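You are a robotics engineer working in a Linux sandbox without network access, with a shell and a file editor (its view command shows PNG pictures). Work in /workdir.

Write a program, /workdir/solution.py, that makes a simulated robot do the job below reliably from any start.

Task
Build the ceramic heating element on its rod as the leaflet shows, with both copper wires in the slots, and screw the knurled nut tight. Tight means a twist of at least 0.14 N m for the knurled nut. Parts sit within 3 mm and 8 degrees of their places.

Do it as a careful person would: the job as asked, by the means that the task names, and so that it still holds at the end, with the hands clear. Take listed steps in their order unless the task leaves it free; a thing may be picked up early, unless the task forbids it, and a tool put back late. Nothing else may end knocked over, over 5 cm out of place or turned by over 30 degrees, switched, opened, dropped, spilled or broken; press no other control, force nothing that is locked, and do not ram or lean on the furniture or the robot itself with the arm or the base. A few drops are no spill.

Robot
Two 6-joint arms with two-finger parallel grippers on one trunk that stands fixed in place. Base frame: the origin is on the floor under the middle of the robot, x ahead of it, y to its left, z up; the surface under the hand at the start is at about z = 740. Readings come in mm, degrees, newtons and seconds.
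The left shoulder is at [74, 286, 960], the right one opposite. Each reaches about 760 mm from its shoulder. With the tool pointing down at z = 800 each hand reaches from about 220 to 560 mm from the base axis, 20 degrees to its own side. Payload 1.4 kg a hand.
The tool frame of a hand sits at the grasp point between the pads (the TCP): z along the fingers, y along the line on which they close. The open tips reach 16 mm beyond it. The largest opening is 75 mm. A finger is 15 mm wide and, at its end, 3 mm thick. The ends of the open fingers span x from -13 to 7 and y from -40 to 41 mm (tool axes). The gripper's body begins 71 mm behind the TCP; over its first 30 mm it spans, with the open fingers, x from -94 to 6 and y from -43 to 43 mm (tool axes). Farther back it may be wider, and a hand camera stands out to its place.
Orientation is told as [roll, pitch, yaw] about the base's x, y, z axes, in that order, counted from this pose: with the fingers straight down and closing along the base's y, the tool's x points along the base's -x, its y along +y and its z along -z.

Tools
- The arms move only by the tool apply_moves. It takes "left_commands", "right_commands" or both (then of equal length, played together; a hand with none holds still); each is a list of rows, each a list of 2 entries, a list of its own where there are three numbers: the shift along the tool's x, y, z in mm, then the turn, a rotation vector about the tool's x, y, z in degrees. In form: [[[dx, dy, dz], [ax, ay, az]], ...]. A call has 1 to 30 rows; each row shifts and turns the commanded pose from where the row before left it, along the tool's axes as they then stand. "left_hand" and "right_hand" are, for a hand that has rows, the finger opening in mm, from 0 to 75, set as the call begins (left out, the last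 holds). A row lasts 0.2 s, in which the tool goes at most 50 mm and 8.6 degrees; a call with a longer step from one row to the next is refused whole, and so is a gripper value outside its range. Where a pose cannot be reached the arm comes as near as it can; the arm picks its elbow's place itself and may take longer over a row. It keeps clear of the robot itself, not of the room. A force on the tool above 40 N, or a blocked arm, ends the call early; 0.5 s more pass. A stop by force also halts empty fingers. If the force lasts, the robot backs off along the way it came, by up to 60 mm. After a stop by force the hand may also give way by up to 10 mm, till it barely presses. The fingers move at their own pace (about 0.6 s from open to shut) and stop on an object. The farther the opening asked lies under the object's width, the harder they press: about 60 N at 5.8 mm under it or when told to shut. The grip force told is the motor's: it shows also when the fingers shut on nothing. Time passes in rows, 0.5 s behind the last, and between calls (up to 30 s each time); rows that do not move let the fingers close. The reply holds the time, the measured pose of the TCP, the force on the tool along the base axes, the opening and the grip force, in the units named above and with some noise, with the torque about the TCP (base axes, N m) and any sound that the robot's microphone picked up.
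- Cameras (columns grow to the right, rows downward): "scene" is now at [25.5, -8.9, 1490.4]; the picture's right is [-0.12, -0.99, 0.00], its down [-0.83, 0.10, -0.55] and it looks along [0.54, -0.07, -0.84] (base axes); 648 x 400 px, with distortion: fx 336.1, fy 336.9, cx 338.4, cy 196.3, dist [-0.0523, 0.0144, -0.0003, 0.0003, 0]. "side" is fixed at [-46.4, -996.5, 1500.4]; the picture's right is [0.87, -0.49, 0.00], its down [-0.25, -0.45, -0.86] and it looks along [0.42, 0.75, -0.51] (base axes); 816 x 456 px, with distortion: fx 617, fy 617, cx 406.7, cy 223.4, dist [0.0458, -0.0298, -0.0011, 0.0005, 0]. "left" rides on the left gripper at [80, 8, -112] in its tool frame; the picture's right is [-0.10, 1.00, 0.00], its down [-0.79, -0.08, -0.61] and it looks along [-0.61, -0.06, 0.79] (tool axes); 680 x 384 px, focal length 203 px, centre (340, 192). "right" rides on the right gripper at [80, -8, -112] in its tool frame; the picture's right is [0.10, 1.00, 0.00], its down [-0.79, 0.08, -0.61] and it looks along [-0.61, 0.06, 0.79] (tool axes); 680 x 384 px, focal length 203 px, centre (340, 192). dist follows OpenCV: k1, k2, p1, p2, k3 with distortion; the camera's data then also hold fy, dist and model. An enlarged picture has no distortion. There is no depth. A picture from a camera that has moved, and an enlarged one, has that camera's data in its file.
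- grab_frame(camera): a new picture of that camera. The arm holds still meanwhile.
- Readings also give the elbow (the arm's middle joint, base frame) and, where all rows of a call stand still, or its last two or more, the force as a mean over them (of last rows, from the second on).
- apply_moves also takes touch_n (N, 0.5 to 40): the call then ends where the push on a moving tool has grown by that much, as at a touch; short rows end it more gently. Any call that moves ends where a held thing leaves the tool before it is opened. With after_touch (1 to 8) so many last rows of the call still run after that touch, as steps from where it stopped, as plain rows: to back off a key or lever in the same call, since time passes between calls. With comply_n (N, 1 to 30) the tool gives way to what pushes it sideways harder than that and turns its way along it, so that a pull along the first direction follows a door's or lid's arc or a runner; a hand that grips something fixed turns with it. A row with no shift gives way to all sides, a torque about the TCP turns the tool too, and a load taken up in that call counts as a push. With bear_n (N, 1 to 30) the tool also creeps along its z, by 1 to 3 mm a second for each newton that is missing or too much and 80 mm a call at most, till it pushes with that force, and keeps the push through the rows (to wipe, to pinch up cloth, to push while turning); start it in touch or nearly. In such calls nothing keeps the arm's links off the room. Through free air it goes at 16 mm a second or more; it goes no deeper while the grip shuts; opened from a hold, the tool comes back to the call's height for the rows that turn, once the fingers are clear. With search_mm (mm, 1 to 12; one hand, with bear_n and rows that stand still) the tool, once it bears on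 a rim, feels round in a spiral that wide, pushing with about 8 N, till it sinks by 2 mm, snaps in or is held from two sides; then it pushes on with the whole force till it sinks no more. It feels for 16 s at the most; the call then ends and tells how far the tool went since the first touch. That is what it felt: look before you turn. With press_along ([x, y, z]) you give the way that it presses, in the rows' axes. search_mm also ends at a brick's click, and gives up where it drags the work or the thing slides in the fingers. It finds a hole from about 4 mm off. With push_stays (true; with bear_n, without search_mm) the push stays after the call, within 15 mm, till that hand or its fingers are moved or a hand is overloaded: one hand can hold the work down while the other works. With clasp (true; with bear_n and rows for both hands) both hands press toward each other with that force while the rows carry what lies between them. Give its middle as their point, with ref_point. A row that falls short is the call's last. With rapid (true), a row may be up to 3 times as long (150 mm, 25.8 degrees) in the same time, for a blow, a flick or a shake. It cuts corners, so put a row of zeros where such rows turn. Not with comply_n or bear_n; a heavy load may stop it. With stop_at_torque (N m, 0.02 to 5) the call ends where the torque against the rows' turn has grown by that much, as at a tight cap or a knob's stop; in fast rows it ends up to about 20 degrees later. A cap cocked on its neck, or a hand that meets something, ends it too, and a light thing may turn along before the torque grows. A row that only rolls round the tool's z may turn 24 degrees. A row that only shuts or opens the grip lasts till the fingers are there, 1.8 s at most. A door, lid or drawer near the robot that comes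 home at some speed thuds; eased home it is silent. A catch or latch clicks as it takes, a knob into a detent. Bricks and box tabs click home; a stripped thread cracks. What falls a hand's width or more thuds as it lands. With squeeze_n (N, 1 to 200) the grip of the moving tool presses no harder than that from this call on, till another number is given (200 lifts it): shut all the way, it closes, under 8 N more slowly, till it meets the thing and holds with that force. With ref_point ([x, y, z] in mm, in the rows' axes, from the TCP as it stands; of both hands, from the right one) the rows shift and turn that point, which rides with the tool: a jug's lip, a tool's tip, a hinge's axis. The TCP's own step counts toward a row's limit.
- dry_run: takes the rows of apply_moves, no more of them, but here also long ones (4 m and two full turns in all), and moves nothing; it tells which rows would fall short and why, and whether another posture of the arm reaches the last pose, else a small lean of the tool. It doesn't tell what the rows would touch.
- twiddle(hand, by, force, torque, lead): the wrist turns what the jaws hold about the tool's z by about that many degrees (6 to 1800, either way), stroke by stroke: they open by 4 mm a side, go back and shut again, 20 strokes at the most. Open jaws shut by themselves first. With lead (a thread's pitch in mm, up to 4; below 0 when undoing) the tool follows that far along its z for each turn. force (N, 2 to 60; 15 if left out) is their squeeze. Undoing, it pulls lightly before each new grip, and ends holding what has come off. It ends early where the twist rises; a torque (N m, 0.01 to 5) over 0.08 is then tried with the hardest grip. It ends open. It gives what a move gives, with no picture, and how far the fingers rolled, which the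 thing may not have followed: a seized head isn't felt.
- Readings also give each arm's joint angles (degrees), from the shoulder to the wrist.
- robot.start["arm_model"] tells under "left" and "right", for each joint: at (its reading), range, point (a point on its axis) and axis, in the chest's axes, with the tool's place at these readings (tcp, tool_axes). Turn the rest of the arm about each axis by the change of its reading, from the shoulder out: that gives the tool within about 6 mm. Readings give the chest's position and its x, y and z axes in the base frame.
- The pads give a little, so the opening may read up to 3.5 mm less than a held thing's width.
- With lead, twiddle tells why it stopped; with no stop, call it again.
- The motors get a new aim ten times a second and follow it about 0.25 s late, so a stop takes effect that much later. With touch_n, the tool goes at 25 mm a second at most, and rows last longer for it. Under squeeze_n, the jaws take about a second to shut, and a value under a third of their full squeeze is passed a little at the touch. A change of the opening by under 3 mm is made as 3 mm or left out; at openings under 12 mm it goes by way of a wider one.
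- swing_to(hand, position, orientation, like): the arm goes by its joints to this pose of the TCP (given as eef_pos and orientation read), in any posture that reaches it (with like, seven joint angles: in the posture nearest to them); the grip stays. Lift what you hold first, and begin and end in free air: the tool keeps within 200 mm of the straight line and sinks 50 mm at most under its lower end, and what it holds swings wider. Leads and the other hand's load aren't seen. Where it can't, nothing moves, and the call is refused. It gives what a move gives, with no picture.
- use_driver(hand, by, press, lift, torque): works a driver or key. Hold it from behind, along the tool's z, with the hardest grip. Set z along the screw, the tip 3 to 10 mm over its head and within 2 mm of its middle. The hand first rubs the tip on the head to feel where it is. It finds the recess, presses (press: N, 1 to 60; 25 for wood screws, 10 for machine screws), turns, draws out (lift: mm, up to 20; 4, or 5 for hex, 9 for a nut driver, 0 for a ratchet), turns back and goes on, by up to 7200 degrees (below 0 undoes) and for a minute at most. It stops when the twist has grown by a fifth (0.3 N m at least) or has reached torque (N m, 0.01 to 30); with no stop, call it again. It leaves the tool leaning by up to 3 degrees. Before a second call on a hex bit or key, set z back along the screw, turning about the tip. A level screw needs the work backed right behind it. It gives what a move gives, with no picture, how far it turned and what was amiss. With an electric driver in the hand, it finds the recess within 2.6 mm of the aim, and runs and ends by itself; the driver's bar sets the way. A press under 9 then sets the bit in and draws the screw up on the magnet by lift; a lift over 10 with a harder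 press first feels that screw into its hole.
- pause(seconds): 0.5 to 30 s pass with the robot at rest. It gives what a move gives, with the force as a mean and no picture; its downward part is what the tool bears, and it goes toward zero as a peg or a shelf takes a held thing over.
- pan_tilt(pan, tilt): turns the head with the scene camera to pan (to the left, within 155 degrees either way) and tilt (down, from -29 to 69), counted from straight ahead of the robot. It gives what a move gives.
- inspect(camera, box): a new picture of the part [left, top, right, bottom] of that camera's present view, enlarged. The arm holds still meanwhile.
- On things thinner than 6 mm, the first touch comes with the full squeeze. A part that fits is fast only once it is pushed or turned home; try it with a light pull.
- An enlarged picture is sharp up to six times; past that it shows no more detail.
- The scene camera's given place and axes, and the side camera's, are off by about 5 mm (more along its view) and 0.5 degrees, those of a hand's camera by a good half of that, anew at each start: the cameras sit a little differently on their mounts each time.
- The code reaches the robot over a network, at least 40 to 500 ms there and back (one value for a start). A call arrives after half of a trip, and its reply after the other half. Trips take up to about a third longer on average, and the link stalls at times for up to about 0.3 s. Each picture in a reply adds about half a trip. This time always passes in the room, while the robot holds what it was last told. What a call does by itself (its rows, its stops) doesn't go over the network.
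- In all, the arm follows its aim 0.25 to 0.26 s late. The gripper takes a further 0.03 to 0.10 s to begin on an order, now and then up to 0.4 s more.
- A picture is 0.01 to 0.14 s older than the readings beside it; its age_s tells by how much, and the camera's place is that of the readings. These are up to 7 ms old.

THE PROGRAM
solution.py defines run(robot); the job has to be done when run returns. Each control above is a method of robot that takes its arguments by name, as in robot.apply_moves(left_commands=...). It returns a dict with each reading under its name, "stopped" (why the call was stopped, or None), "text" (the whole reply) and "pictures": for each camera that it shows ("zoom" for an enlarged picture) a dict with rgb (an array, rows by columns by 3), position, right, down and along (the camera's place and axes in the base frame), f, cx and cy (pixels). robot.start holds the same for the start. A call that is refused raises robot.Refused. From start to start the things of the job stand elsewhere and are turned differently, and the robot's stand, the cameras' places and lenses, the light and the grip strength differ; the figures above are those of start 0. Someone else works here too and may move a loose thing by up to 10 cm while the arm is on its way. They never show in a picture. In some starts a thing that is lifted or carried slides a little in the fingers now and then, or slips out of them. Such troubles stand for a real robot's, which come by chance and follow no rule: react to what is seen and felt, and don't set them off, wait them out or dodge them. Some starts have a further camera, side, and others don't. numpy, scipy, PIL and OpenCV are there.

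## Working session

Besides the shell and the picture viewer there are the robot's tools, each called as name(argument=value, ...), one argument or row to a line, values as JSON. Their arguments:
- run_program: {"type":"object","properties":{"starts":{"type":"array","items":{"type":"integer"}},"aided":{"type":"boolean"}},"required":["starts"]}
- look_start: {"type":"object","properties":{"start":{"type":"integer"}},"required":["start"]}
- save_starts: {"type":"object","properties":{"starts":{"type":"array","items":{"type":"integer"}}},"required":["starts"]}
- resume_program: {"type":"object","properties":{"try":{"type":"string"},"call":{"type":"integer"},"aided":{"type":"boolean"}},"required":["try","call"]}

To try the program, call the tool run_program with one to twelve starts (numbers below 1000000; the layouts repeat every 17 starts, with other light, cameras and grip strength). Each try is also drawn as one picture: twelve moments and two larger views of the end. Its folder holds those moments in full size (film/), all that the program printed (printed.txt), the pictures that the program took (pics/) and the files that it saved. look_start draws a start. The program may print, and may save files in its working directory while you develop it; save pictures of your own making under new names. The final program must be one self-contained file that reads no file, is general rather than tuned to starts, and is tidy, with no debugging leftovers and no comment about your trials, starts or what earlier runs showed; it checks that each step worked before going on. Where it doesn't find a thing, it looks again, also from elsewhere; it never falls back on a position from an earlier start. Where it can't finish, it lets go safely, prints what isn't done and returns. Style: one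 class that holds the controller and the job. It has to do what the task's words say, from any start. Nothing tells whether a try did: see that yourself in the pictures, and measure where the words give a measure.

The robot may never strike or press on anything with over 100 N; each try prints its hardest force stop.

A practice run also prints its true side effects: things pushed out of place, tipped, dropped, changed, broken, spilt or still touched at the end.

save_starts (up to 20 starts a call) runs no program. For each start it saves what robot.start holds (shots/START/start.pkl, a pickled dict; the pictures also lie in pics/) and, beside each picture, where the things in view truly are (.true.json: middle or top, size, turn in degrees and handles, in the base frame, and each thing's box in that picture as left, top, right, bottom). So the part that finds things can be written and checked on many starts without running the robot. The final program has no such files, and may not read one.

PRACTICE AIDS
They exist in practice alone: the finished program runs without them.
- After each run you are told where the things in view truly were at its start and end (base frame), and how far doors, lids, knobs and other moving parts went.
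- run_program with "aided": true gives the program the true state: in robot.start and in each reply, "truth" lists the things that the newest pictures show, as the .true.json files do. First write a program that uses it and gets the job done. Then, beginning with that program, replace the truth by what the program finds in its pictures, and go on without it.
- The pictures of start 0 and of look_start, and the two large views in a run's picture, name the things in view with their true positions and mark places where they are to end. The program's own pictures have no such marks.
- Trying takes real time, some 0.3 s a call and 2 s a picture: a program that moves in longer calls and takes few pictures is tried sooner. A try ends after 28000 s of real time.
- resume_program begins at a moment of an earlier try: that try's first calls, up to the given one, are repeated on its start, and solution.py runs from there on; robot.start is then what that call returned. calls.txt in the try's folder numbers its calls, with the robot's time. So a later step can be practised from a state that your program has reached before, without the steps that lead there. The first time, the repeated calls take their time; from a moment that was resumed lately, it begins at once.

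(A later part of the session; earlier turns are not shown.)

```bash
    def return_to(self, hand, start):
        """Swing the open hand back round the nut and centre it there. Gives a better `start` for the next time."""
        self.lead(hand, self.arc_to(hand, start))
        seen = self.sight_nut(hand)
        if length(seen.error[:2]) > 3.5 or abs(seen.error[2]) > 2.5:
            self.settle(hand, seen.pose @ NUT_HOLD, 2, 1.8)
        return nudged(start, -0.7 * seen.error[:3], -0.5 * seen.error[3:])

    # ------------------------------------------------------------ the job

    def let_go(self):
        """Get the hands up out of the work, and put down what they hold."""
        tip = self.head[:3, 3]
        for hand in HANDS:
            if not (self.holds_load() and self.load.hand == hand):
                self.fingers(hand, max(self.gap(hand), 50))
            here = self.tool(hand)[:3, 3]
            height = tip[2] + 35 if length(here[:2] - tip[:2]) < 50 else TABLE_HEIGHT + 80
            if here[2] < height:
                self.follow(hand, route([self.aim[hand], nudged(self.aim[hand], UP * (height - here[2]))], 10))
        if self.holds_load():
            self.set_down()
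        self.load = None

    def step(self, attempt):
        """Try the next step of the leaflet, and see whether it worked."""
        stage = self.stacked
        try:
            if stage < len(ORDER):
                self.mount(ORDER[stage])
            else:
                self.tighten(attempt)
        except (RuntimeError, self.robot.Refused) as setback:
            print("Setback:", setback)
            self.let_go()
        self.stacked = min(stage, len(ORDER) - 1)
        if self.is_on_rod(ORDER[self.stacked]):
            self.stacked += 1
        else:
            self.loose, self.tight = [], False

    def work(self):
        self.find_head()
        attempts = [0] * (len(ORDER) + 1)
        while not self.tight and attempts[self.stacked] < ATTEMPTS:
            attempts[self.stacked] += 1
            try:
                self.step(attempts[self.stacked] - 1)
            except (RuntimeError, self.robot.Refused) as setback:
                print("Setback:", setback)

    def report(self):
        if self.tight:
            print("The element is built and its nut is tight.")
        else:
            undone = [f"put on the {kind.name}" for kind in ORDER[self.stacked:]] + ["tighten the nut"]
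            print("Not done: " + ", ".join(undone) + ".")
EOF
cat > dev/p9_run.py <<'EOF'


def run(robot):
    job = Job(robot)
    try:
        job.work()
    except RuntimeError as problem:
        print("Stopped:", problem)
    job.report()
EOF
python3 - <<'EOF'
p='/workdir/dev/spy.py'; s=open(p).read()
old=s[s.index('class Dev(Job):'):s.index('    def snap(s):')]
s=s.replace(old,'''class Dev(Job):
    def show(s,h,tag=''):
        r=s.readings; say(tag,h[0],s.tool(h)[:3,3],'err',difference(s.tool(h),s.aim[h]),'F',r[h+'_force'],'M',r[h+'_moment'],'gap',r[h+'_finger_gap'],r[h+'_finger_force'])
    def look(s,*a):
        s.view=super().look(*a); return s.view
    def sight(s,hand,kind,expected,*a):
        f=super().sight(hand,kind,expected,*a); pic(kind.name[-4:].strip(),s.view,(kind.model,f.pose))
        say('sight',hand[0],kind.name[-6:],a[0],'sc %.2f ag %.2f st %.2f'%(f.score,sweep(s.view,kind.model,f.pose,0,1).score,stain(s.view,kind,f.pose)),difference(f.pose,expected).round(1),'grip',f.grip[:3,3].round(1),'gap',s.gap(hand),truth(kind.name,f.pose[:3,3])); return f
    def note_rod(s,view,model,fit):
        pic('rod',view,(model,fit.pose)); say('  rod fit',round(fit.score,2),difference(fit.pose,s.head).round(1))
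    def note_fit(s,view,part,spot):
        if part.score>.4: pic('fit'+part.kind.name[-3:],view,(part.kind.model,part.pose)); say('  found',part.kind.name,round(part.score,2),part.pose[:3,3].round(),'tilt',round(angle(part.pose[:3,2],UP)),truth(part.kind.name,part.pose[:3,3]))
    def note_seat(s,view,fit,seat,offset):
        pic('seat',view,(fit.kind.model,fit.pose)); say('SEAT',fit.kind.name,round(fit.score,2),'off',round(offset,1),difference(fit.pose,seat).round(1),truth(fit.kind.name,seat[:3,3]),truth('element head'))
    def survey(s,k):
        super().survey(k); say('SURVEY',[(p.kind.name[-4:],*p.pose[:3,3].round().astype(int).tolist()) for p in s.loose])
    def sight_tip(s,hand,*a):
        h=super().sight_tip(hand,*a)
        P=s.view.tool@s.load.grip; T=truth(s.load.kind.name,P[:3,3]); TH=truth('element head')
        rel=s.head[:3,:3]@place(inverse(h),P[:3,3]); z=heading(s.tool(hand)[:3,2])
        say('  tip moved',difference(h,a[0])[:3].round(1),*(('az',round(z),'err(fwd,left,up)',(turn([0,0,-z])@(rel-(np.array(T[0][:3])-TH[0][:3]-[0,0,81]))).round(1),TH[0]) if T and TH else ()))
        return h
    def enter(s,head):
        ok=super().enter(head); say('ENTER',s.load.kind.name,ok,s.underside(head).round(1)); return ok
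    def lower(s,hand,*a):
        ok=super().lower(hand,*a); say('  lower',np.round(a,1),ok,s.tool(hand)[:3,3].round(1),'lag',round(s.tool(hand)[2,3]-s.aim[hand][2,3],1),s.readings[hand+'_force']); return ok
    def twist_load(s,d):
        say('  twist load',d); super().twist_load(d)
    def set_down(s):
        say('SET DOWN'); super().set_down()
    def settle(s,hand,*a):
        n=len(LOG); ok=super().settle(hand,*a); say('  settle',len(LOG)-n,ok,difference(s.tool(hand),a[0]).round(1)); return ok
    def choose_plan(s,kind):
        t=time.time(); p=super().choose_plan(kind); T=p.tool
        say('PLAN',kind.name,p.lie[:3,3].round(),p.hand,'direct' if p.direct else 'REGRASP','yaw',round(heading(T[:3,2])),'lean',round(angle(T[:3,2],-UP)),'cost',round(p.cost,1),(inverse(T)@p.lie)[:3,3].round(),round(time.time()-t,1)); return p
    def sight_nut(s,hand):
        n=super().sight_nut(hand); say('  nut',n.error.round(1),'gap',round(n.gap,2),'Mz',s.twist(hand)); return n
    def feel_twist(s,hand,end,fr):
        n=len(LOG); t=super().feel_twist(hand,end,fr); say('TWIST',round(t,2),'friction',fr,[e[2][hand+'_moment'][2] for e in LOG[n:]]); return t
    def step(s,attempt):
        s.snap(); say('STEP',s.stacked,attempt); super().step(attempt)
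''')
s=s.replace("; say('snap')","")
s=s.replace("if k not in('robot','view')","if k not in('robot','view')")
s+='''def finish(s,f):
    try: f()
    except Exception: print(traceback.format_exc())
    s.report(); say('END'); save()
'''
open(p,'w').write(s)
EOF
cat > dev/full.py <<'EOF'
def run(robot):
    s=Dev(Spy(robot)); finish(s,s.work)
EOF
cat > dev/t11.py <<'EOF'
import sys,time; sys.path.insert(0,'dev')
from lib import *
import json
AX={}
for n in (17,26,27,28,32,33):
    pass
class T(Job):
    def can_reach(s,*a): return True
from fake import Fake
LAY={17:0,26:9,27:10,28:11,32:15,33:16}
for n in range(17):
    st=pickle.load(open(f'shots/{n}/start.pkl','rb')); K={k.name:k for k in KINDS}
    src=[k for k,v in LAY.items() if v==n]
    if src:
        s=T(Fake(src[0])); s.park=lambda h:0; s.find_head(); s.survey(SPACER)
    else:
        s=T(Record(start=st)); tr={}
        for c in ('scene','left','right','side'):
            try: J=json.load(open(f'shots/{n}/pics/000_{c}.true.json'))
            except Exception: continue
            for t in (J if isinstance(J,list) else J.get('things',[])): tr[(t['name'],tuple(t['centre']))]=t
        y0=[t['centre'][1]+{'end disc':210,'thick washer':110,'element head':0}[t['name']] for t in tr.values() if t['name'] in('end disc','thick washer','element head')][0]
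        s.head=frame([520,y0,914],turn([0,0,-90])); s.loose=[Record(kind=K[t['name']],pose=frame(t['centre'],turn([0,0,t['yaw']]))) for t in tr.values() if t['name'] in K]
        s.posts=[p.pose[:3,3] for p in s.loose if p.kind in(DISC,WASHER)] if 0 else [np.array([550,y0-210,767.]),np.array([460,y0-110,763.])]
    print(n,end=': '); t0=time.time()
    for k in ORDER:
        try:
            p=s.choose_plan(k); print(k.name[-4:],p.hand[0],'' if p.direct else 'REGRASP',round(heading(p.tool[:3,2])),round(angle(p.tool[:3,2],-UP)),'c%.1f'%p.cost,end=' | ')
            s.loose=[q for q in s.loose if q is not p.part]
        except RuntimeError as e: print('**',e,len([q for q in s.loose if q.kind is k]),end=' | ')
        s.stacked+=1
    print(round(time.time()-t0))
EOF
timeout 570 python3 dev/t11.py
```

```text
0: acer l  -92 34 c4.4 | bbin r  35 46 c0.0 | bbin l  -51 46 c0.4 | bbin r REGRASP 33 42 c24.3 | disc r  47 46 c0.0 | sher r  31 46 c1.0 |  nut r  96 46 c0.5 | 6
1: acer l  -94 46 c0.4 | bbin l  -19 46 c0.0 | bbin l  63 46 c0.2 | bbin r  48 46 c1.0 | disc r  58 46 c0.0 | sher r  1 46 c1.0 |  nut r  -61 46 c0.5 | 6
2: acer r  53 46 c0.0 | bbin r  20 46 c0.0 | bbin r  46 46 c0.0 | bbin r  32 34 c4.7 | disc r  41 46 c0.0 | sher r  13 46 c1.0 |  nut r  -36 46 c0.5 | 6
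3: acer r  -50 46 c2.2 | bbin l  -61 46 c0.0 | bbin l  -44 46 c0.0 | bbin l  58 46 c0.0 | disc r  -2 46 c0.0 | sher l  -58 46 c1.0 |  nut l  10 46 c0.5 | 7
4: acer r  -79 34 c1.7 | bbin l  -57 46 c0.0 | bbin l  68 46 c0.6 | bbin r  59 46 c0.9 | disc r  58 46 c0.0 | sher l  -76 46 c1.0 |  nut l  19 46 c0.5 | 6
5: acer r  18 46 c3.6 | bbin l  -12 46 c0.2 | bbin l  -5 46 c1.2 | bbin l REGRASP 0 0 c7.0 | disc r  4 46 c0.0 | sher l  -4 46 c1.0 |  nut r  25 46 c0.5 | 11
6: acer l  -20 46 c0.0 | bbin r  56 46 c0.0 | bbin l REGRASP 0 0 c7.0 | ** no wound bobbin that can be grasped is in sight 1 | disc r  -2 46 c0.0 | sher l  -22 46 c1.0 |  nut r  -6 46 c0.5 | 10
7: acer l  -56 46 c0.6 | bbin l  -70 46 c0.0 | bbin r  3 42 c0.5 | bbin l  -102 50 c3.9 | disc r  4 46 c0.0 | sher l  -58 46 c1.0 |  nut l  -83 46 c0.5 | 6
8: acer l  -59 46 c0.2 | bbin l  53 46 c0.0 | bbin l  -25 46 c0.2 | bbin l  40 42 c0.5 | disc r  -8 46 c0.0 | sher r  103 46 c1.0 |  nut l  -110 46 c0.5 | 5
9: acer l  -80 46 c0.0 | bbin r  17 46 c0.0 | bbin r  34 46 c0.0 | bbin r  42 50 c3.5 | disc r  58 46 c0.0 | sher l  -83 46 c1.0 |  nut r  -80 12 c0.1 | 6
10: acer l  -104 46 c0.5 | bbin l  -87 46 c0.1 | bbin l  15 46 c0.0 | bbin l  88 12 c4.4 | disc r  22 46 c0.0 | sher r  61 46 c1.0 |  nut l  -54 46 c0.5 | 7
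11: acer r  52 42 c1.4 | bbin r  61 46 c0.0 | bbin l  24 46 c0.7 | bbin r  94 34 c0.8 | disc r  4 46 c0.0 | sher r  55 46 c1.0 |  nut r  63 46 c0.5 | 7
12: acer r  -44 46 c1.8 | bbin l  71 46 c0.0 | bbin l  32 46 c0.0 | bbin l  86 42 c0.5 | disc r  -3 46 c0.0 | sher r  -18 46 c1.0 |  nut l  -79 46 c0.5 | 7
13: acer r  48 34 c1.9 | bbin r  96 46 c0.3 | bbin l  29 46 c1.5 | bbin l  -44 50 c3.6 | disc r  -13 46 c0.0 | sher r  31 46 c1.0 |  nut r  -33 46 c0.5 | 6
14: acer l  -33 46 c0.0 | bbin l  -18 46 c0.0 | bbin l  66 46 c0.0 | bbin l REGRASP 53 12 c7.0 | disc r  -2 46 c0.0 | sher l  -10 46 c1.0 |  nut l  -12 46 c0.5 | 12
15: acer l  -30 46 c0.0 | bbin r  15 46 c0.0 | bbin l  39 46 c0.0 | bbin l  -1 42 c1.0 | disc r  57 46 c0.0 | sher l  -78 46 c1.0 |  nut l  -46 46 c0.5 | 7
16: ** no cold spacer that can be grasped is in sight 1 | bbin l  -49 46 c0.0 | bbin l  -36 46 c0.2 | bbin l  81 42 c6.4 | disc r  34 46 c0.0 | sher r  67 46 c1.0 |  nut r  -17 12 c4.5 | 7
```

```bash
cd /workdir && ls && ls dev && wc -l dev/p[0-9]_*.py && cat mk.sh && cat dev/p1_geom.py dev/p2_arm.py
```

```text
blob.py
dev
mk.sh
mos.py
out.txt
pics
runs
shots
solution.py
start0
base.py
blob.py
cal.py
e1.py
e10.py
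e11.py
e12.py
e13.py
e14.py
e15.py
e2.py
e3.py
e4.py
e5.py
e6.py
e7.py
e8.py
e9.py
fake.py
full.py
glue.py
kin.py
lib.py
logs.py
p1_geom.py
p2_arm.py
p3_vision.py
p4_control.py
p5_survey.py
p6_stack.py
p7_nut.py
p9_run.py
spy.py
t1.py
t10.py
t11.py
t12.py
t13.py
t14.py
t15.py
t16.py
t17.py
t18.py
t19.py
t2.py
t20.py
t21.py
t22.py
t23.py
t24.py
t25.py
t26.py
t27.py
t28.py
t29.py
t3.py
t30.py
t4.py
t5.py
t6.py
t7.py
t8.py
t9.py
vis0.py
   76 dev/p1_geom.py
   68 dev/p2_arm.py
  389 dev/p3_vision.py
  237 dev/p4_control.py
  106 dev/p5_survey.py
  349 dev/p6_stack.py
  123 dev/p7_nut.py
    9 dev/p9_run.py
 1357 total
cat dev/p[0-9]_*.py dev/spy.py "$@" > solution.py
from functools import partial
from itertools import product
from types import SimpleNamespace as Record

import cv2
import numpy as np
from scipy.spatial.transform import Rotation

UP = np.array([0.0, 0.0, 1.0])


# ---------------------------------------------------------------- poses

def turn(degrees):
    """Rotation matrix of a rotation vector in degrees."""
    return cv2.Rodrigues(np.radians(np.asarray(degrees, float)))[0]


def turn_of(matrix):
    """Rotation vector in degrees of a rotation matrix."""
    return Rotation.from_matrix(matrix[:3, :3]).as_rotvec(degrees=True)


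def frame(origin=(0, 0, 0), axes=None):
    """4 x 4 pose from a place and a rotation matrix."""
    pose = np.eye(4)
    pose[:3, 3] = origin
    if axes is not None:
        pose[:3, :3] = axes
    return pose


def inverse(pose):
    return frame(-pose[:3, :3].T @ pose[:3, 3], pose[:3, :3].T)


def place(pose, points):
    return np.asarray(points, float) @ pose[:3, :3].T + pose[:3, 3]


def nudged(pose, shift=(0, 0, 0), degrees=(0, 0, 0)):
    """The pose shifted, and turned about its own origin, along the base axes."""
    return frame(pose[:3, 3] + shift, turn(degrees) @ pose[:3, :3])


def difference(pose, other):
    """Shift and turn (base axes) that lead from `other` to `pose`."""
    return np.r_[pose[:3, 3] - other[:3, 3], turn_of(pose[:3, :3] @ other[:3, :3].T)]


def length(vector):
    return np.linalg.norm(vector, axis=-1)


def unit(vector):
    return vector / np.maximum(length(vector), 1e-9)[..., None]


def angle(a, b):
    return np.degrees(np.arccos(np.clip(unit(a) @ unit(b), -1, 1)))


def swing(a, b):
    """Shortest rotation that takes direction a to direction b."""
    axis = np.cross(a, b)
    if length(axis) < 1e-9:
        axis = np.cross(a, [0.6, 0.8, 0.0])
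    return turn(unit(axis) * angle(a, b))


def heading(vector):
    return np.degrees(np.arctan2(vector[1], vector[0]))


def wrapped(degrees, period=360.0):
    return (degrees + period / 2) % period - period / 2


def tool_axes(yaw, lean):
    """Axes of a tool that points down, leaned forward along the heading `yaw`."""
    return turn([0, 0, yaw]) @ turn([0, -lean, 0]) @ np.diag([-1.0, 1.0, -1.0])


def route(corners, pace):
    """Poses along straight lines through `corners`, at most `pace` mm and 8 degrees apart."""
    poses = []
    for start, end in zip(corners, corners[1:]):
        way = difference(end, start)
        count = int(max(length(way[:3]) / pace, length(way[3:]) / 8)) + 1
        poses += [nudged(start, way[:3] * i / count, way[3:] * i / count) for i in range(1, count + 1)]
    return poses


# ---------------------------------------------------------------- arms

def arm_of(model, chest):
    """Kinematic data, in the base frame, of the joints that can move."""
    limits = np.array(model["range"], float)
    used = limits[:, 1] > limits[:, 0]
    axes = Rotation.from_matrix(np.array(model["tool_axes"]).T).as_matrix()
    return Record(used=used, limits=limits[used], rest=np.array(model["at"])[used],
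                  points=place(chest, model["point"])[used],
                  axes=unit(np.array(model["axis"])[used] @ chest[:3, :3].T),
                  tool=chest @ frame(model["tcp"], axes))


def chain(arm, joints):
    """Tool poses, joint axes and joint points for rows of joint angles."""
    joints = np.atleast_2d(joints)
    link = np.tile(np.eye(4), (len(joints), 1, 1))
    axes, points = [], []
    for axis, point, moved in zip(arm.axes, arm.points, np.radians(joints - arm.rest).T):
        axes.append(link[:, :3, :3] @ axis)
        points.append(link[:, :3, :3] @ point + link[:, :3, 3])
        step = np.tile(np.eye(4), (len(joints), 1, 1))
        step[:, :3, :3] = Rotation.from_rotvec(moved[:, None] * axis).as_matrix()
        step[:, :3, 3] = point - step[:, :3, :3] @ point
        link = link @ step
    return link @ arm.tool, np.stack(axes, 1), np.stack(points, 1)


def solve(arm, poses):
    """Joint angles for each pose, and how many degrees they stay clear of their limits.

    The clearance is negative for a pose that is out of reach.
    """
    poses = np.reshape(poses, (-1, 4, 4))
    wrist = poses[:, :3, 3] - 150 * poses[:, :3, 2] - arm.points[0]
    joints = np.tile([0.0, 25.0, 100.0, 20.0, 90.0, 0.0], (len(poses), 1))
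    joints[:, 0] = np.degrees(np.arctan2(wrist[:, 1], wrist[:, 0]))
    for _ in range(20):
        tool, axes, points = chain(arm, joints)
        twist = Rotation.from_matrix(poses[:, :3, :3] @ tool[:, :3, :3].transpose(0, 2, 1))
        error = np.hstack([poses[:, :3, 3] - tool[:, :3, 3], 200 * twist.as_rotvec()])
        if length(error).max() < 0.01:
            break
        slopes = np.dstack([np.cross(axes, tool[:, None, :3, 3] - points), 200 * axes])
        normal = slopes @ slopes.transpose(0, 2, 1) + 20 * np.eye(6)
        step = np.degrees(np.linalg.solve(normal, slopes @ error[..., None])[..., 0])
        joints += step / np.maximum(1, np.abs(step).max(1, keepdims=True) / 25)
        joints = np.clip(joints, *arm.limits.T)
    low = arm.limits[:, 0] + [0, 0, STRETCHED_ELBOW, 0, 0, 0]
    room = np.minimum(joints - low, arm.limits[:, 1] - joints).min(1)
    return joints, np.where(length(error) < 0.5, room, -99)
```

```bash
cd /workdir && cat dev/p3_vision.py
```

```text
# ---------------------------------------------------------------- shapes

SLOT_HALF_ANGLE = np.radians(15.0)
SLOT_FLOOR = 10.3
ROD_LENGTH = 136.0
ROD_RADIUS = 2.93
WIRE_OFFSET = 13.95
WIRE_RADIUS = 1.58
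WIRE_DROP = 34.2
THREAD_LENGTH = 22.0
HEAD_HEIGHT = 162.0
POST_HEIGHT = 9.0
BOARD = np.array([270.0, 130.0, 12.0])
TABLE_HEIGHT = 740.0


def solid(profile, rims=None, slots=False, windows=False, at=(0, 0, 0)):
    """A turned body. `profile` holds (radius, z) from top to bottom; `rims` are its sharp edges.

    A body without any only hides what lies behind it.
    """
    return Record(profile=np.array(profile, float), slots=slots, windows=windows,
                  rims=range(len(profile)) if rims is None else rims, at=np.array(at, float))


def kind_of(name, height, radius, colour, body, flips=True, waist=0.0):
    """A kind of part. One that `flips` may go on the rod with either face up; it is held at its `waist`."""
    return Record(name=name, height=height, radius=radius, tint=np.array(colour), model=[body], slots=body.slots,
                  flips=flips, waist=waist)


SPACER = kind_of("cold spacer", 22, 18.0, (0.0, 0.02),
                 solid([(3.6, 11), (18, 11), (18, -11), (3.6, -11)], slots=True))
BOBBIN = kind_of("wound bobbin", 28, 18.0, (0.08, 0.23),
                 solid([(3.6, 14), (18, 14), (18, -14), (3.6, -14)], slots=True, windows=True))
DISC = kind_of("end disc", 12, 18.0, (0.48, 0.3),
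               solid([(3.55, 6), (14.1, 6), (18, 1.9), (18, -6), (3.55, -6)]), False)
WASHER = kind_of("thick washer", 4, 11.0, (0.0, 0.0),
                 solid([(4.3, 2), (10.7, 2), (11, 1.7), (11, -1.7), (10.7, -2), (4.3, -2)], (0, 2, 3)))
NUT = kind_of("knurled nut", 14, 13.0, (0.19, 0.74),
              solid([(3.3, 7), (11.85, 7), (12.7, 6.1), (12.7, -2.75), (11.85, -3.2), (7.05, -3.2), (7.05, -6.9),
                     (3.3, -6.9)], (0, 1, 2, 3, 6, 7)), False, 1.7)
COVERED_DISC = DISC.model + [solid([(0, 10.3), (12, 10.3), (12, 5.9), (0, 5.9)], ())]
ORDER = [SPACER, BOBBIN, BOBBIN, BOBBIN, DISC, WASHER, NUT]
KINDS = [SPACER, BOBBIN, DISC, WASHER, NUT]
FLIP = frame(axes=turn([180, 0, 0]))


def extent(kind, pose):
    """How far a part in this pose reaches sideways, and up or down, from its middle."""
    cosine = min(1.0, abs(pose[2, 2]))
    sine, half = np.sqrt(1 - cosine ** 2), kind.height / 2
    return np.hypot(kind.radius, half * sine), half * cosine + kind.radius * sine


def head_model(bare):
    """The top `bare` mm of the rod and its wires. The origin is the rod's tip, the wires lie on x."""
    levels = [0, -1.65, -min(THREAD_LENGTH, bare - 0.1), -bare]
    rod = solid([(0, 0), *zip([2.0] + [ROD_RADIUS] * 3, levels), (0, -bare)],
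                (1, 3) if bare > THREAD_LENGTH + 2 else (1,))
    if bare < WIRE_DROP + 10:
        return [rod]
    wire = [(0, -WIRE_DROP), (0.7, -WIRE_DROP), (WIRE_RADIUS, -WIRE_DROP - 1.7), (WIRE_RADIUS, -bare), (0, -bare)]
    return [rod] + [solid(wire, (1,), at=(side * WIRE_OFFSET, 0, 0)) for side in (1, -1)]


def inside(body, points):
    local = points - body.at
    radius, z = np.hypot(local[..., 0], local[..., 1]), local[..., 2]
    wall = body.profile[1:-1][::-1]
    outer = np.interp(z, wall[:, 1] + np.arange(len(wall)) * 1e-6, wall[:, 0])
    hit = (z > wall[0, 1] + 0.05) & (z < wall[-1, 1] - 0.05)
    hit &= (radius < outer - 0.05) & (radius > body.profile[:, 0].min() + 0.05)
    if body.slots:
        beside = np.abs(local[..., 1]) > np.abs(local[..., 0]) * np.tan(SLOT_HALF_ANGLE) + 0.05
        hit &= (radius < SLOT_FLOOR - 0.05) | beside
    return hit


def polar(radius, phi, z):
    return np.array([radius * np.cos(phi), radius * np.sin(phi), z])


def segment(start, end, count):
    """Points and tangents along a straight edge."""
    share = (np.arange(count)[:, None] + 0.5) / count
    return np.hstack([start + (end - start) * share, np.tile(unit(end - start), (count, 1))])


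def arc(radius, z, first, last, count):
    """Points and tangents along a level arc."""
    phi = first + (last - first) * (np.arange(count) + 0.5) / count
    return np.c_[radius * np.cos(phi), radius * np.sin(phi), np.full(count, z), -np.sin(phi), np.cos(phi), 0 * phi]


def fixed_edges(body):
    """The sharp edges of a body."""
    found, half = [], SLOT_HALF_ANGLE
    for radius, z in body.profile[list(body.rims)]:
        if not (body.slots and radius > SLOT_FLOOR):
            found.append(arc(radius, z, 0, 2 * np.pi, max(24, int(6.3 * radius))))
            continue
        for middle in (0, np.pi):
            found.append(arc(radius, z, middle + half, middle + np.pi - half, 45))
            found.append(arc(SLOT_FLOOR, z, middle - half, middle + half, 5))
            found += [segment(polar(SLOT_FLOOR, phi, z), polar(radius, phi, z), 7)
                      for phi in (middle - half, middle + half)]
    radius, top, bottom = body.profile[:, 0].max(), body.profile[0, 1], body.profile[-1, 1]
    if body.slots:
        found += [segment(polar(radius, phi, top), polar(radius, phi, bottom), int(top - bottom))
                  for phi in (-half, half, np.pi - half, np.pi + half)]
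    if body.windows:
        for middle in np.radians([45, 90, 135, 225, 270, 315]):
            found += [segment(polar(radius, phi, 11.8), polar(radius, phi, -11.8), 10)
                      for phi in (middle - 0.12, middle + 0.12)]
            found += [arc(radius, z, middle - 0.08, middle + 0.08, 2) for z in (11.8, -11.8)]
    return np.vstack(found)


def edges(body, eye):
    """Sharp edges and silhouettes of a body as seen from `eye`: rows of point and tangent."""
    if not hasattr(body, "sharp"):
        body.sharp = fixed_edges(body)
    found, eye = [body.sharp], eye - body.at
    for (r1, z1), (r2, z2) in zip(body.profile[1:-2], body.profile[2:-1]):
        if z1 - z2 < 1.2:
            continue
        cosine = (r1 + (r2 - r1) * (eye[2] - z1) / (z2 - z1)) / length(eye[:2])
        for side in (1, -1) if abs(cosine) < 0.98 else ():
            phi = np.arctan2(eye[1], eye[0]) + side * np.arccos(cosine)
            if not (body.slots and abs(np.sin(phi)) < np.sin(SLOT_HALF_ANGLE)):
                found.append(segment(polar(r1, phi, z1), polar(r2, phi, z2), int(np.clip(z1 - z2, 8, 70))))
    return np.vstack(found) + np.r_[body.at, 0, 0, 0]


# ---------------------------------------------------------------- fitting shapes to pictures

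RAY_STEPS = np.array([0.3, 0.7, 1.3, 2, 3, 4.5, 6, 8, 10, 13, 16, 20, 24, 28, 33, 39, 46])
FAINT_EDGE = 0.04
SEEN = 0.42


def view_of(picture):
    left, _, right = np.linalg.svd(np.array([picture["right"], picture["down"], picture["along"]], float))
    rgb = picture["rgb"].astype(np.float32)
    return Record(eye=np.array(picture["position"], float), axes=left @ right, f=picture["f"],
                  centre=np.array([picture["cx"], picture["cy"]]) - 0.5, size=np.array(rgb.shape[1::-1]),
                  rgb=cv2.GaussianBlur(rgb, (0, 0), 0.8), fields={}, screens=[])


def project(view, points):
    local = (points - view.eye) @ view.axes.T
    return view.centre + view.f * local[..., :2] / local[..., 2:]


def ray(view, pixels):
    plane = (np.asarray(pixels, float) - view.centre) / view.f
    return unit(plane @ view.axes[:2] + view.axes[2])


def outline(view, model, pose):
    """The model's edge points that the view shows: their places, pixels and picture normals."""
    eye = place(inverse(pose), view.eye)
    found = np.vstack([edges(body, eye) for body in model if len(body.rims)])
    sight = found[:, None, :3] + unit(eye - found[:, :3])[:, None] * RAY_STEPS[:, None]
    hidden = np.any([inside(body, sight).any(1) for body in model], 0)
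    for test, where in view.screens:
        hidden |= test(place(inverse(where) @ pose, sight)).any(1)
    points = place(pose, found[:, :3])
    pixels = project(view, points)
    along = unit(project(view, points + 0.05 * found[:, 3:] @ pose[:3, :3].T) - pixels)
    shown = ~hidden & np.all((pixels > 3) & (pixels < view.size - 4), 1)
    return points[shown], pixels[shown], along[shown, ::-1] * [-1, 1]


def nearest_edges(view, pixels, normals, reach):
    """Distance along each normal to the likeliest edge within `reach` pixels, and its weight."""
    steps = np.arange(-reach - 1, reach + 1.01, 0.5)
    colours = 0
    for aside in (-2, 0, 2):
        spots = pixels[:, None] + steps[:, None] * normals[:, None] + aside * normals[:, None, ::-1] * [1, -1]
        colours = colours + cv2.remap(view.rgb, spots.astype(np.float32), None, cv2.INTER_LINEAR,
                                      borderMode=cv2.BORDER_REPLICATE) / 3
    slope = length(colours[:, 2:] - colours[:, :-2]) / (colours.mean((1, 2))[:, None] + 10)
    steps, middle = steps[2:-2], slope[:, 1:-1]
    merit = (middle >= slope[:, :-2]) & (middle > slope[:, 2:])
    merit = merit * np.sqrt(middle) * np.exp(-(steps / reach) ** 2)
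    best, row = merit.argmax(1), np.arange(len(pixels))
    before, peak, after = slope[row, best], slope[row, best + 1], slope[row, best + 2]
    distance = steps[best] + 0.25 * (before - after) / np.minimum(before - 2 * peak + after, -1e-9)
    found = merit.max(1) > 0
    return np.where(found, distance, 0), found * peak ** 2 / (peak ** 2 + FAINT_EDGE ** 2)


def refine(view, model, pose, doubt, reaches=(8, 5, 3, 2, 2, 2)):
    """Fit the pose to the edges in the view.

    `doubt` tells how far it may be off: in mm, in degrees and, where that differs, in mm of depth.
    """
    spring, expected = np.diag(10 / np.repeat(doubt[:2], 3) ** 2), pose
    sight = unit(pose[:3, 3] - view.eye)
    spring[:3, :3] += np.outer(sight, sight) * (10 / doubt[2 % len(doubt)] ** 2 - spring[0, 0])
    for reach in reaches:
        points, pixels, normals = outline(view, model, pose)
        if len(points) < 20:
            return Record(pose=pose, score=0.0)
        local = (points - view.eye) @ view.axes.T
        depth = local[:, 2:]
        pull = np.hstack([normals, -(normals * local[:, :2]).sum(1, keepdims=True) / depth])
        pull = pull * view.f / depth @ view.axes
        slopes = np.hstack([pull, np.radians(np.cross(points - pose[:3, 3], pull))])
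        distance, weight = nearest_edges(view, pixels, normals, reach)
        step, back = np.zeros(6), spring @ difference(expected, pose)
        for slack in reach * np.array([0.8, 0.8, 0.5, 0.5, 0.5, 0.5]):
            trust = weight / (1 + ((distance - slopes @ step) / slack) ** 2) ** 2
            step = np.linalg.solve(slopes.T * trust @ slopes + spring, slopes.T @ (trust * distance) + back)
        pose = nudged(pose, step[:3], step[3:])
    return Record(pose=pose, score=float(np.mean(weight * np.exp(-(distance - slopes @ step) ** 2))))


def edge_field(view, shrink):
    """Strength and doubled direction of the picture's edges, at a reduced size."""
    if shrink not in view.fields:
        level = np.log(view.rgb + 10)
        gx, gy = cv2.Sobel(level, -1, 1, 0) / 8, cv2.Sobel(level, -1, 0, 1) / 8
        xx, yy, xy = (gx * gx).sum(2), (gy * gy).sum(2), (gx * gy).sum(2)
        field = np.dstack([xx - yy, 2 * xy]) / (xx + yy + FAINT_EDGE ** 2)[..., None]
        view.fields[shrink] = cv2.GaussianBlur(field, (0, 0), 0.8 * shrink)[::shrink, ::shrink]
    return view.fields[shrink]


def sweep(view, model, pose, reach, shrink=2):
    """Slide the model's outline up to `reach` mm across the picture, to where it lies on edges."""
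    _, pixels, normals = outline(view, model, pose)
    if len(pixels) < 20:
        return Record(pose=pose, score=0.0)
    margin = int(reach * view.f / length(pose[:3, 3] - view.eye) / shrink) + 1
    cells = np.round(pixels / shrink).astype(int)
    low, high = cells.min(0), cells.max(0) + 1
    pattern = np.zeros((*(high - low)[::-1], 2), np.float32)
    doubled = np.c_[normals[:, 0] ** 2 - normals[:, 1] ** 2, 2 * normals[:, 0] * normals[:, 1]]
    np.add.at(pattern, tuple((cells - low).T[::-1]), doubled / len(cells))
    field = np.pad(edge_field(view, shrink), ((margin, margin), (margin, margin), (0, 0)))
    window = field[low[1]:high[1] + 2 * margin, low[0]:high[0] + 2 * margin]
    _, score, _, at = cv2.minMaxLoc(cv2.matchTemplate(window, pattern, cv2.TM_CCORR))
    aim = ray(view, project(view, pose[:3, 3]) + (np.array(at) - margin) * shrink)
    about_eye = frame(view.eye, swing(pose[:3, 3] - view.eye, aim)) @ frame(-view.eye)
    return Record(pose=about_eye @ pose, score=score)


def score_of(fit):
    return fit.score


def locate(view, model, guesses, reach, doubt, tries=3, merit=score_of):
    """Best fit of the model within `reach` mm of any of the guessed poses."""
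    swept = []
    for guess in guesses:
        sight = guess[:3, 3] - view.eye
        count = min(3, int(min(reach, 2 * doubt[2 % len(doubt)]) / length(sight) / 0.04 + 0.5))
        swept += [sweep(view, model, nudged(guess, sight * 0.04 * k), reach) for k in range(-count, count + 1)]
    swept.sort(key=lambda fit: -fit.score)
    return max((refine(view, model, fit.pose, doubt) for fit in swept[:tries]), key=merit)


def keep_turn(kind, pose, earlier):
    """A round part's turn about its axis cannot be seen: it keeps the one it had."""
    if kind.slots:
        return pose
    return frame(pose[:3, 3], swing(earlier[:3, 2], pose[:3, 2]) @ earlier[:3, :3])


def gauged(view, head):
    """The head's pose with its distance taken from the 1 mm pitch of the thread, where that shows."""
    facing = np.radians(heading(place(inverse(head), view.eye)))
    z = np.arange(1.5 - THREAD_LENGTH, -2.5, 0.1)
    spots = np.array([polar(2.8, np.full(len(z), facing + aside), z).T for aside in np.linspace(-1, 1, 16)])
    grey = cv2.remap(view.rgb.mean(2), project(view, place(head, spots)).astype(np.float32), None, cv2.INTER_CUBIC)
    smooth = cv2.GaussianBlur(grey, (0, 0), 8, sigmaY=0.1)
    ripple = (grey - smooth) / (smooth + 10) * np.sqrt(np.abs(np.sin(np.linspace(0, np.pi, len(z)))))
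    pitches = np.arange(0.955, 1.045, 0.001)
    power = (np.abs(ripple @ np.exp(2j * np.pi * z[:, None] / pitches)) ** 2).sum(0)
    if power.max() < 0.07 * len(z) * (ripple ** 2).sum() or power.argmax() in (0, len(pitches) - 1):
        return head
    return nudged(head, (head[:3, 3] - view.eye) * (1 / pitches[power.argmax()] - 1))


# ---------------------------------------------------------------- searching the table

WOOD = np.array([0.19, 0.29])
MAP_CELL = 2.0
MAP = np.mgrid[220:820:MAP_CELL, -560:560:MAP_CELL, 0:1][..., 0].transpose(1, 2, 0)


def tint(rgb):
    """A colour without its brightness: the log ratios of red to green and of green to blue."""
    level = np.log(rgb + 6.0)
    return level[..., :2] - level[..., 1:]


def shows(view, point, margin):
    """Whether the view shows the point with `margin` mm to spare all round."""
    depth, pixel = (point - view.eye) @ view.axes[2], project(view, point)
    return depth > 0 and min(*pixel, *(view.size - pixel)) > margin * view.f / depth


def colours_at(view, points):
    pixels = project(view, points).astype(np.float32)
    return cv2.remap(view.rgb, pixels, None, cv2.INTER_LINEAR, borderMode=cv2.BORDER_REPLICATE)


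def stain(view, kind, pose):
    """The share of a part in this pose that the view shows in another colour than the part's."""
    rings = np.array([arc(radius - 1.8, z - 1.2 * np.sign(z), 0, 2 * np.pi, 40)[:, :3]
                      for radius, z in kind.model[0].profile if radius > 10])
    return np.mean(np.interp(length(tint(colours_at(view, place(pose, rings))) - kind.tint), [0.12, 0.3], [0, 1]))


def has_tint(view, kind, spot, reach):
    """Whether a patch of the part's colour lies within `reach` mm of `spot`."""
    steps = np.linspace(-reach, reach, 25)
    patch = spot + steps[:, None, None] * view.axes[0] + steps[:, None] * view.axes[1]
    return np.sum(length(tint(colours_at(view, patch)) - kind.tint) < 0.13) > 20


def find_board(view):
    """Pose of the board's top, with x along its length and y away from the robot; or None."""
    places = MAP + UP * (TABLE_HEIGHT + BOARD[2])
    wood = np.uint8(length(cv2.GaussianBlur(tint(colours_at(view, places)), (0, 0), 1) - WOOD) < 0.13)
    for shaping, size in ((cv2.MORPH_OPEN, 3), (cv2.MORPH_CLOSE, 15), (cv2.MORPH_OPEN, 31)):
        wood = cv2.morphologyEx(wood, shaping, np.ones((size, size)))
    for contour in cv2.findContours(wood, cv2.RETR_EXTERNAL, cv2.CHAIN_APPROX_SIMPLE)[0]:
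        corners = places[0, 0] + MAP_CELL * np.c_[cv2.boxPoints(cv2.minAreaRect(contour))[:, ::-1], np.zeros(4)]
        sides = sorted(np.diff(corners[:3], axis=0), key=length, reverse=True)
        if np.abs(length(sides) - 2 * BOARD[:2]).max() < 30:
            return frame(corners.mean(0), turn([0, 0, wrapped(heading(sides[1]), 180) - 90]))
    return None


def round_spots(view):
    """Places where edges close round something of a part's size, the plainest first."""
    places = MAP + UP * (TABLE_HEIGHT + 25)
    gx, gy = np.gradient(np.log(colours_at(view, places) + 10), axis=(0, 1))
    field = ((gx + 1j * gy) ** 2).sum(2) / ((gx * gx + gy * gy).sum(2) + FAINT_EDGE ** 2)
    x, y = MAP_CELL * np.mgrid[-16:17, -16:17]
    phi, roundness = np.arctan2(y, x), 0
    for radius in (11, 13, 16, 19, 22):
        sectors = []
        for middle in np.radians(np.arange(0, 360, 60)):
            weight = np.exp(-((np.hypot(x, y) - radius) / 2.5) ** 2) * np.maximum(0, np.cos(phi - middle)) ** 2
            sectors.append(cv2.filter2D(field.real, -1, weight * np.cos(2 * phi) / weight.sum())
                           + cv2.filter2D(field.imag, -1, weight * np.sin(2 * phi) / weight.sum()))
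        roundness = np.maximum(roundness, np.sort(sectors, 0)[:4].mean(0))
    peaks = (roundness > 0.12) & (roundness == cv2.dilate(roundness, np.ones((17, 17))))
    return [spot for spot in places[peaks][np.argsort(-roundness[peaks])] if shows(view, spot, 0)]


def stances(kind, tilts):
    """Turns that put a part's axis at these angles from where it was."""
    return [frame(axes=turn([0, 0, bearing]) @ turn([0, tilt, 0]) @ turn([0, 0, spin - bearing]))
            for tilt in tilts for bearing in range(0, 360 if tilt % 180 else 1, 30)
            for spin in range(0, 180 if kind.slots else 1, 36 if tilt else 20)]


def likeness(view, kind, fit):
    """How well edges and colour bear out a fit: about 0.7 for the part itself, under 0.5 for other things."""
    agreement = sweep(view, kind.model, fit.pose, 0, 1).score
    return (fit.score + agreement) / 2 + 0.15 * (kind is NUT) - 0.5 * stain(view, kind, fit.pose)


def best_stance(view, kind, pose, tilts, reach):
    """Best fit of a part within `reach` mm of the pose, and tilted from it by one of `tilts`."""
    guesses, merit = [pose @ stance for stance in stances(kind, tilts)], partial(likeness, view, kind)
    fit = locate(view, kind.model, guesses, reach, (10, 15, 3), 8 if kind.slots else 30, merit)
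    return Record(kind=kind, pose=fit.pose, score=merit(fit))


def recognise(view, kind, spot, reach):
    """Best fit of a part within `reach` mm of `spot`, however it may lie."""
    standing = best_stance(view, kind, frame(spot), (0,), reach)
    if standing.score > 0.7:
        return standing
    tilts = (20,) if kind is WASHER else (25, 45, 67, 90) if kind.flips else (25, 45, 67, 90, 115, 145, 180)
    lying = best_stance(view, kind, frame(spot), tilts, reach)
    if lying.score > 0.3:
        lying = max(lying, best_stance(view, kind, lying.pose, (0, 18), 6), key=score_of)
    return standing if standing.score > lying.score - 0.04 else lying
```

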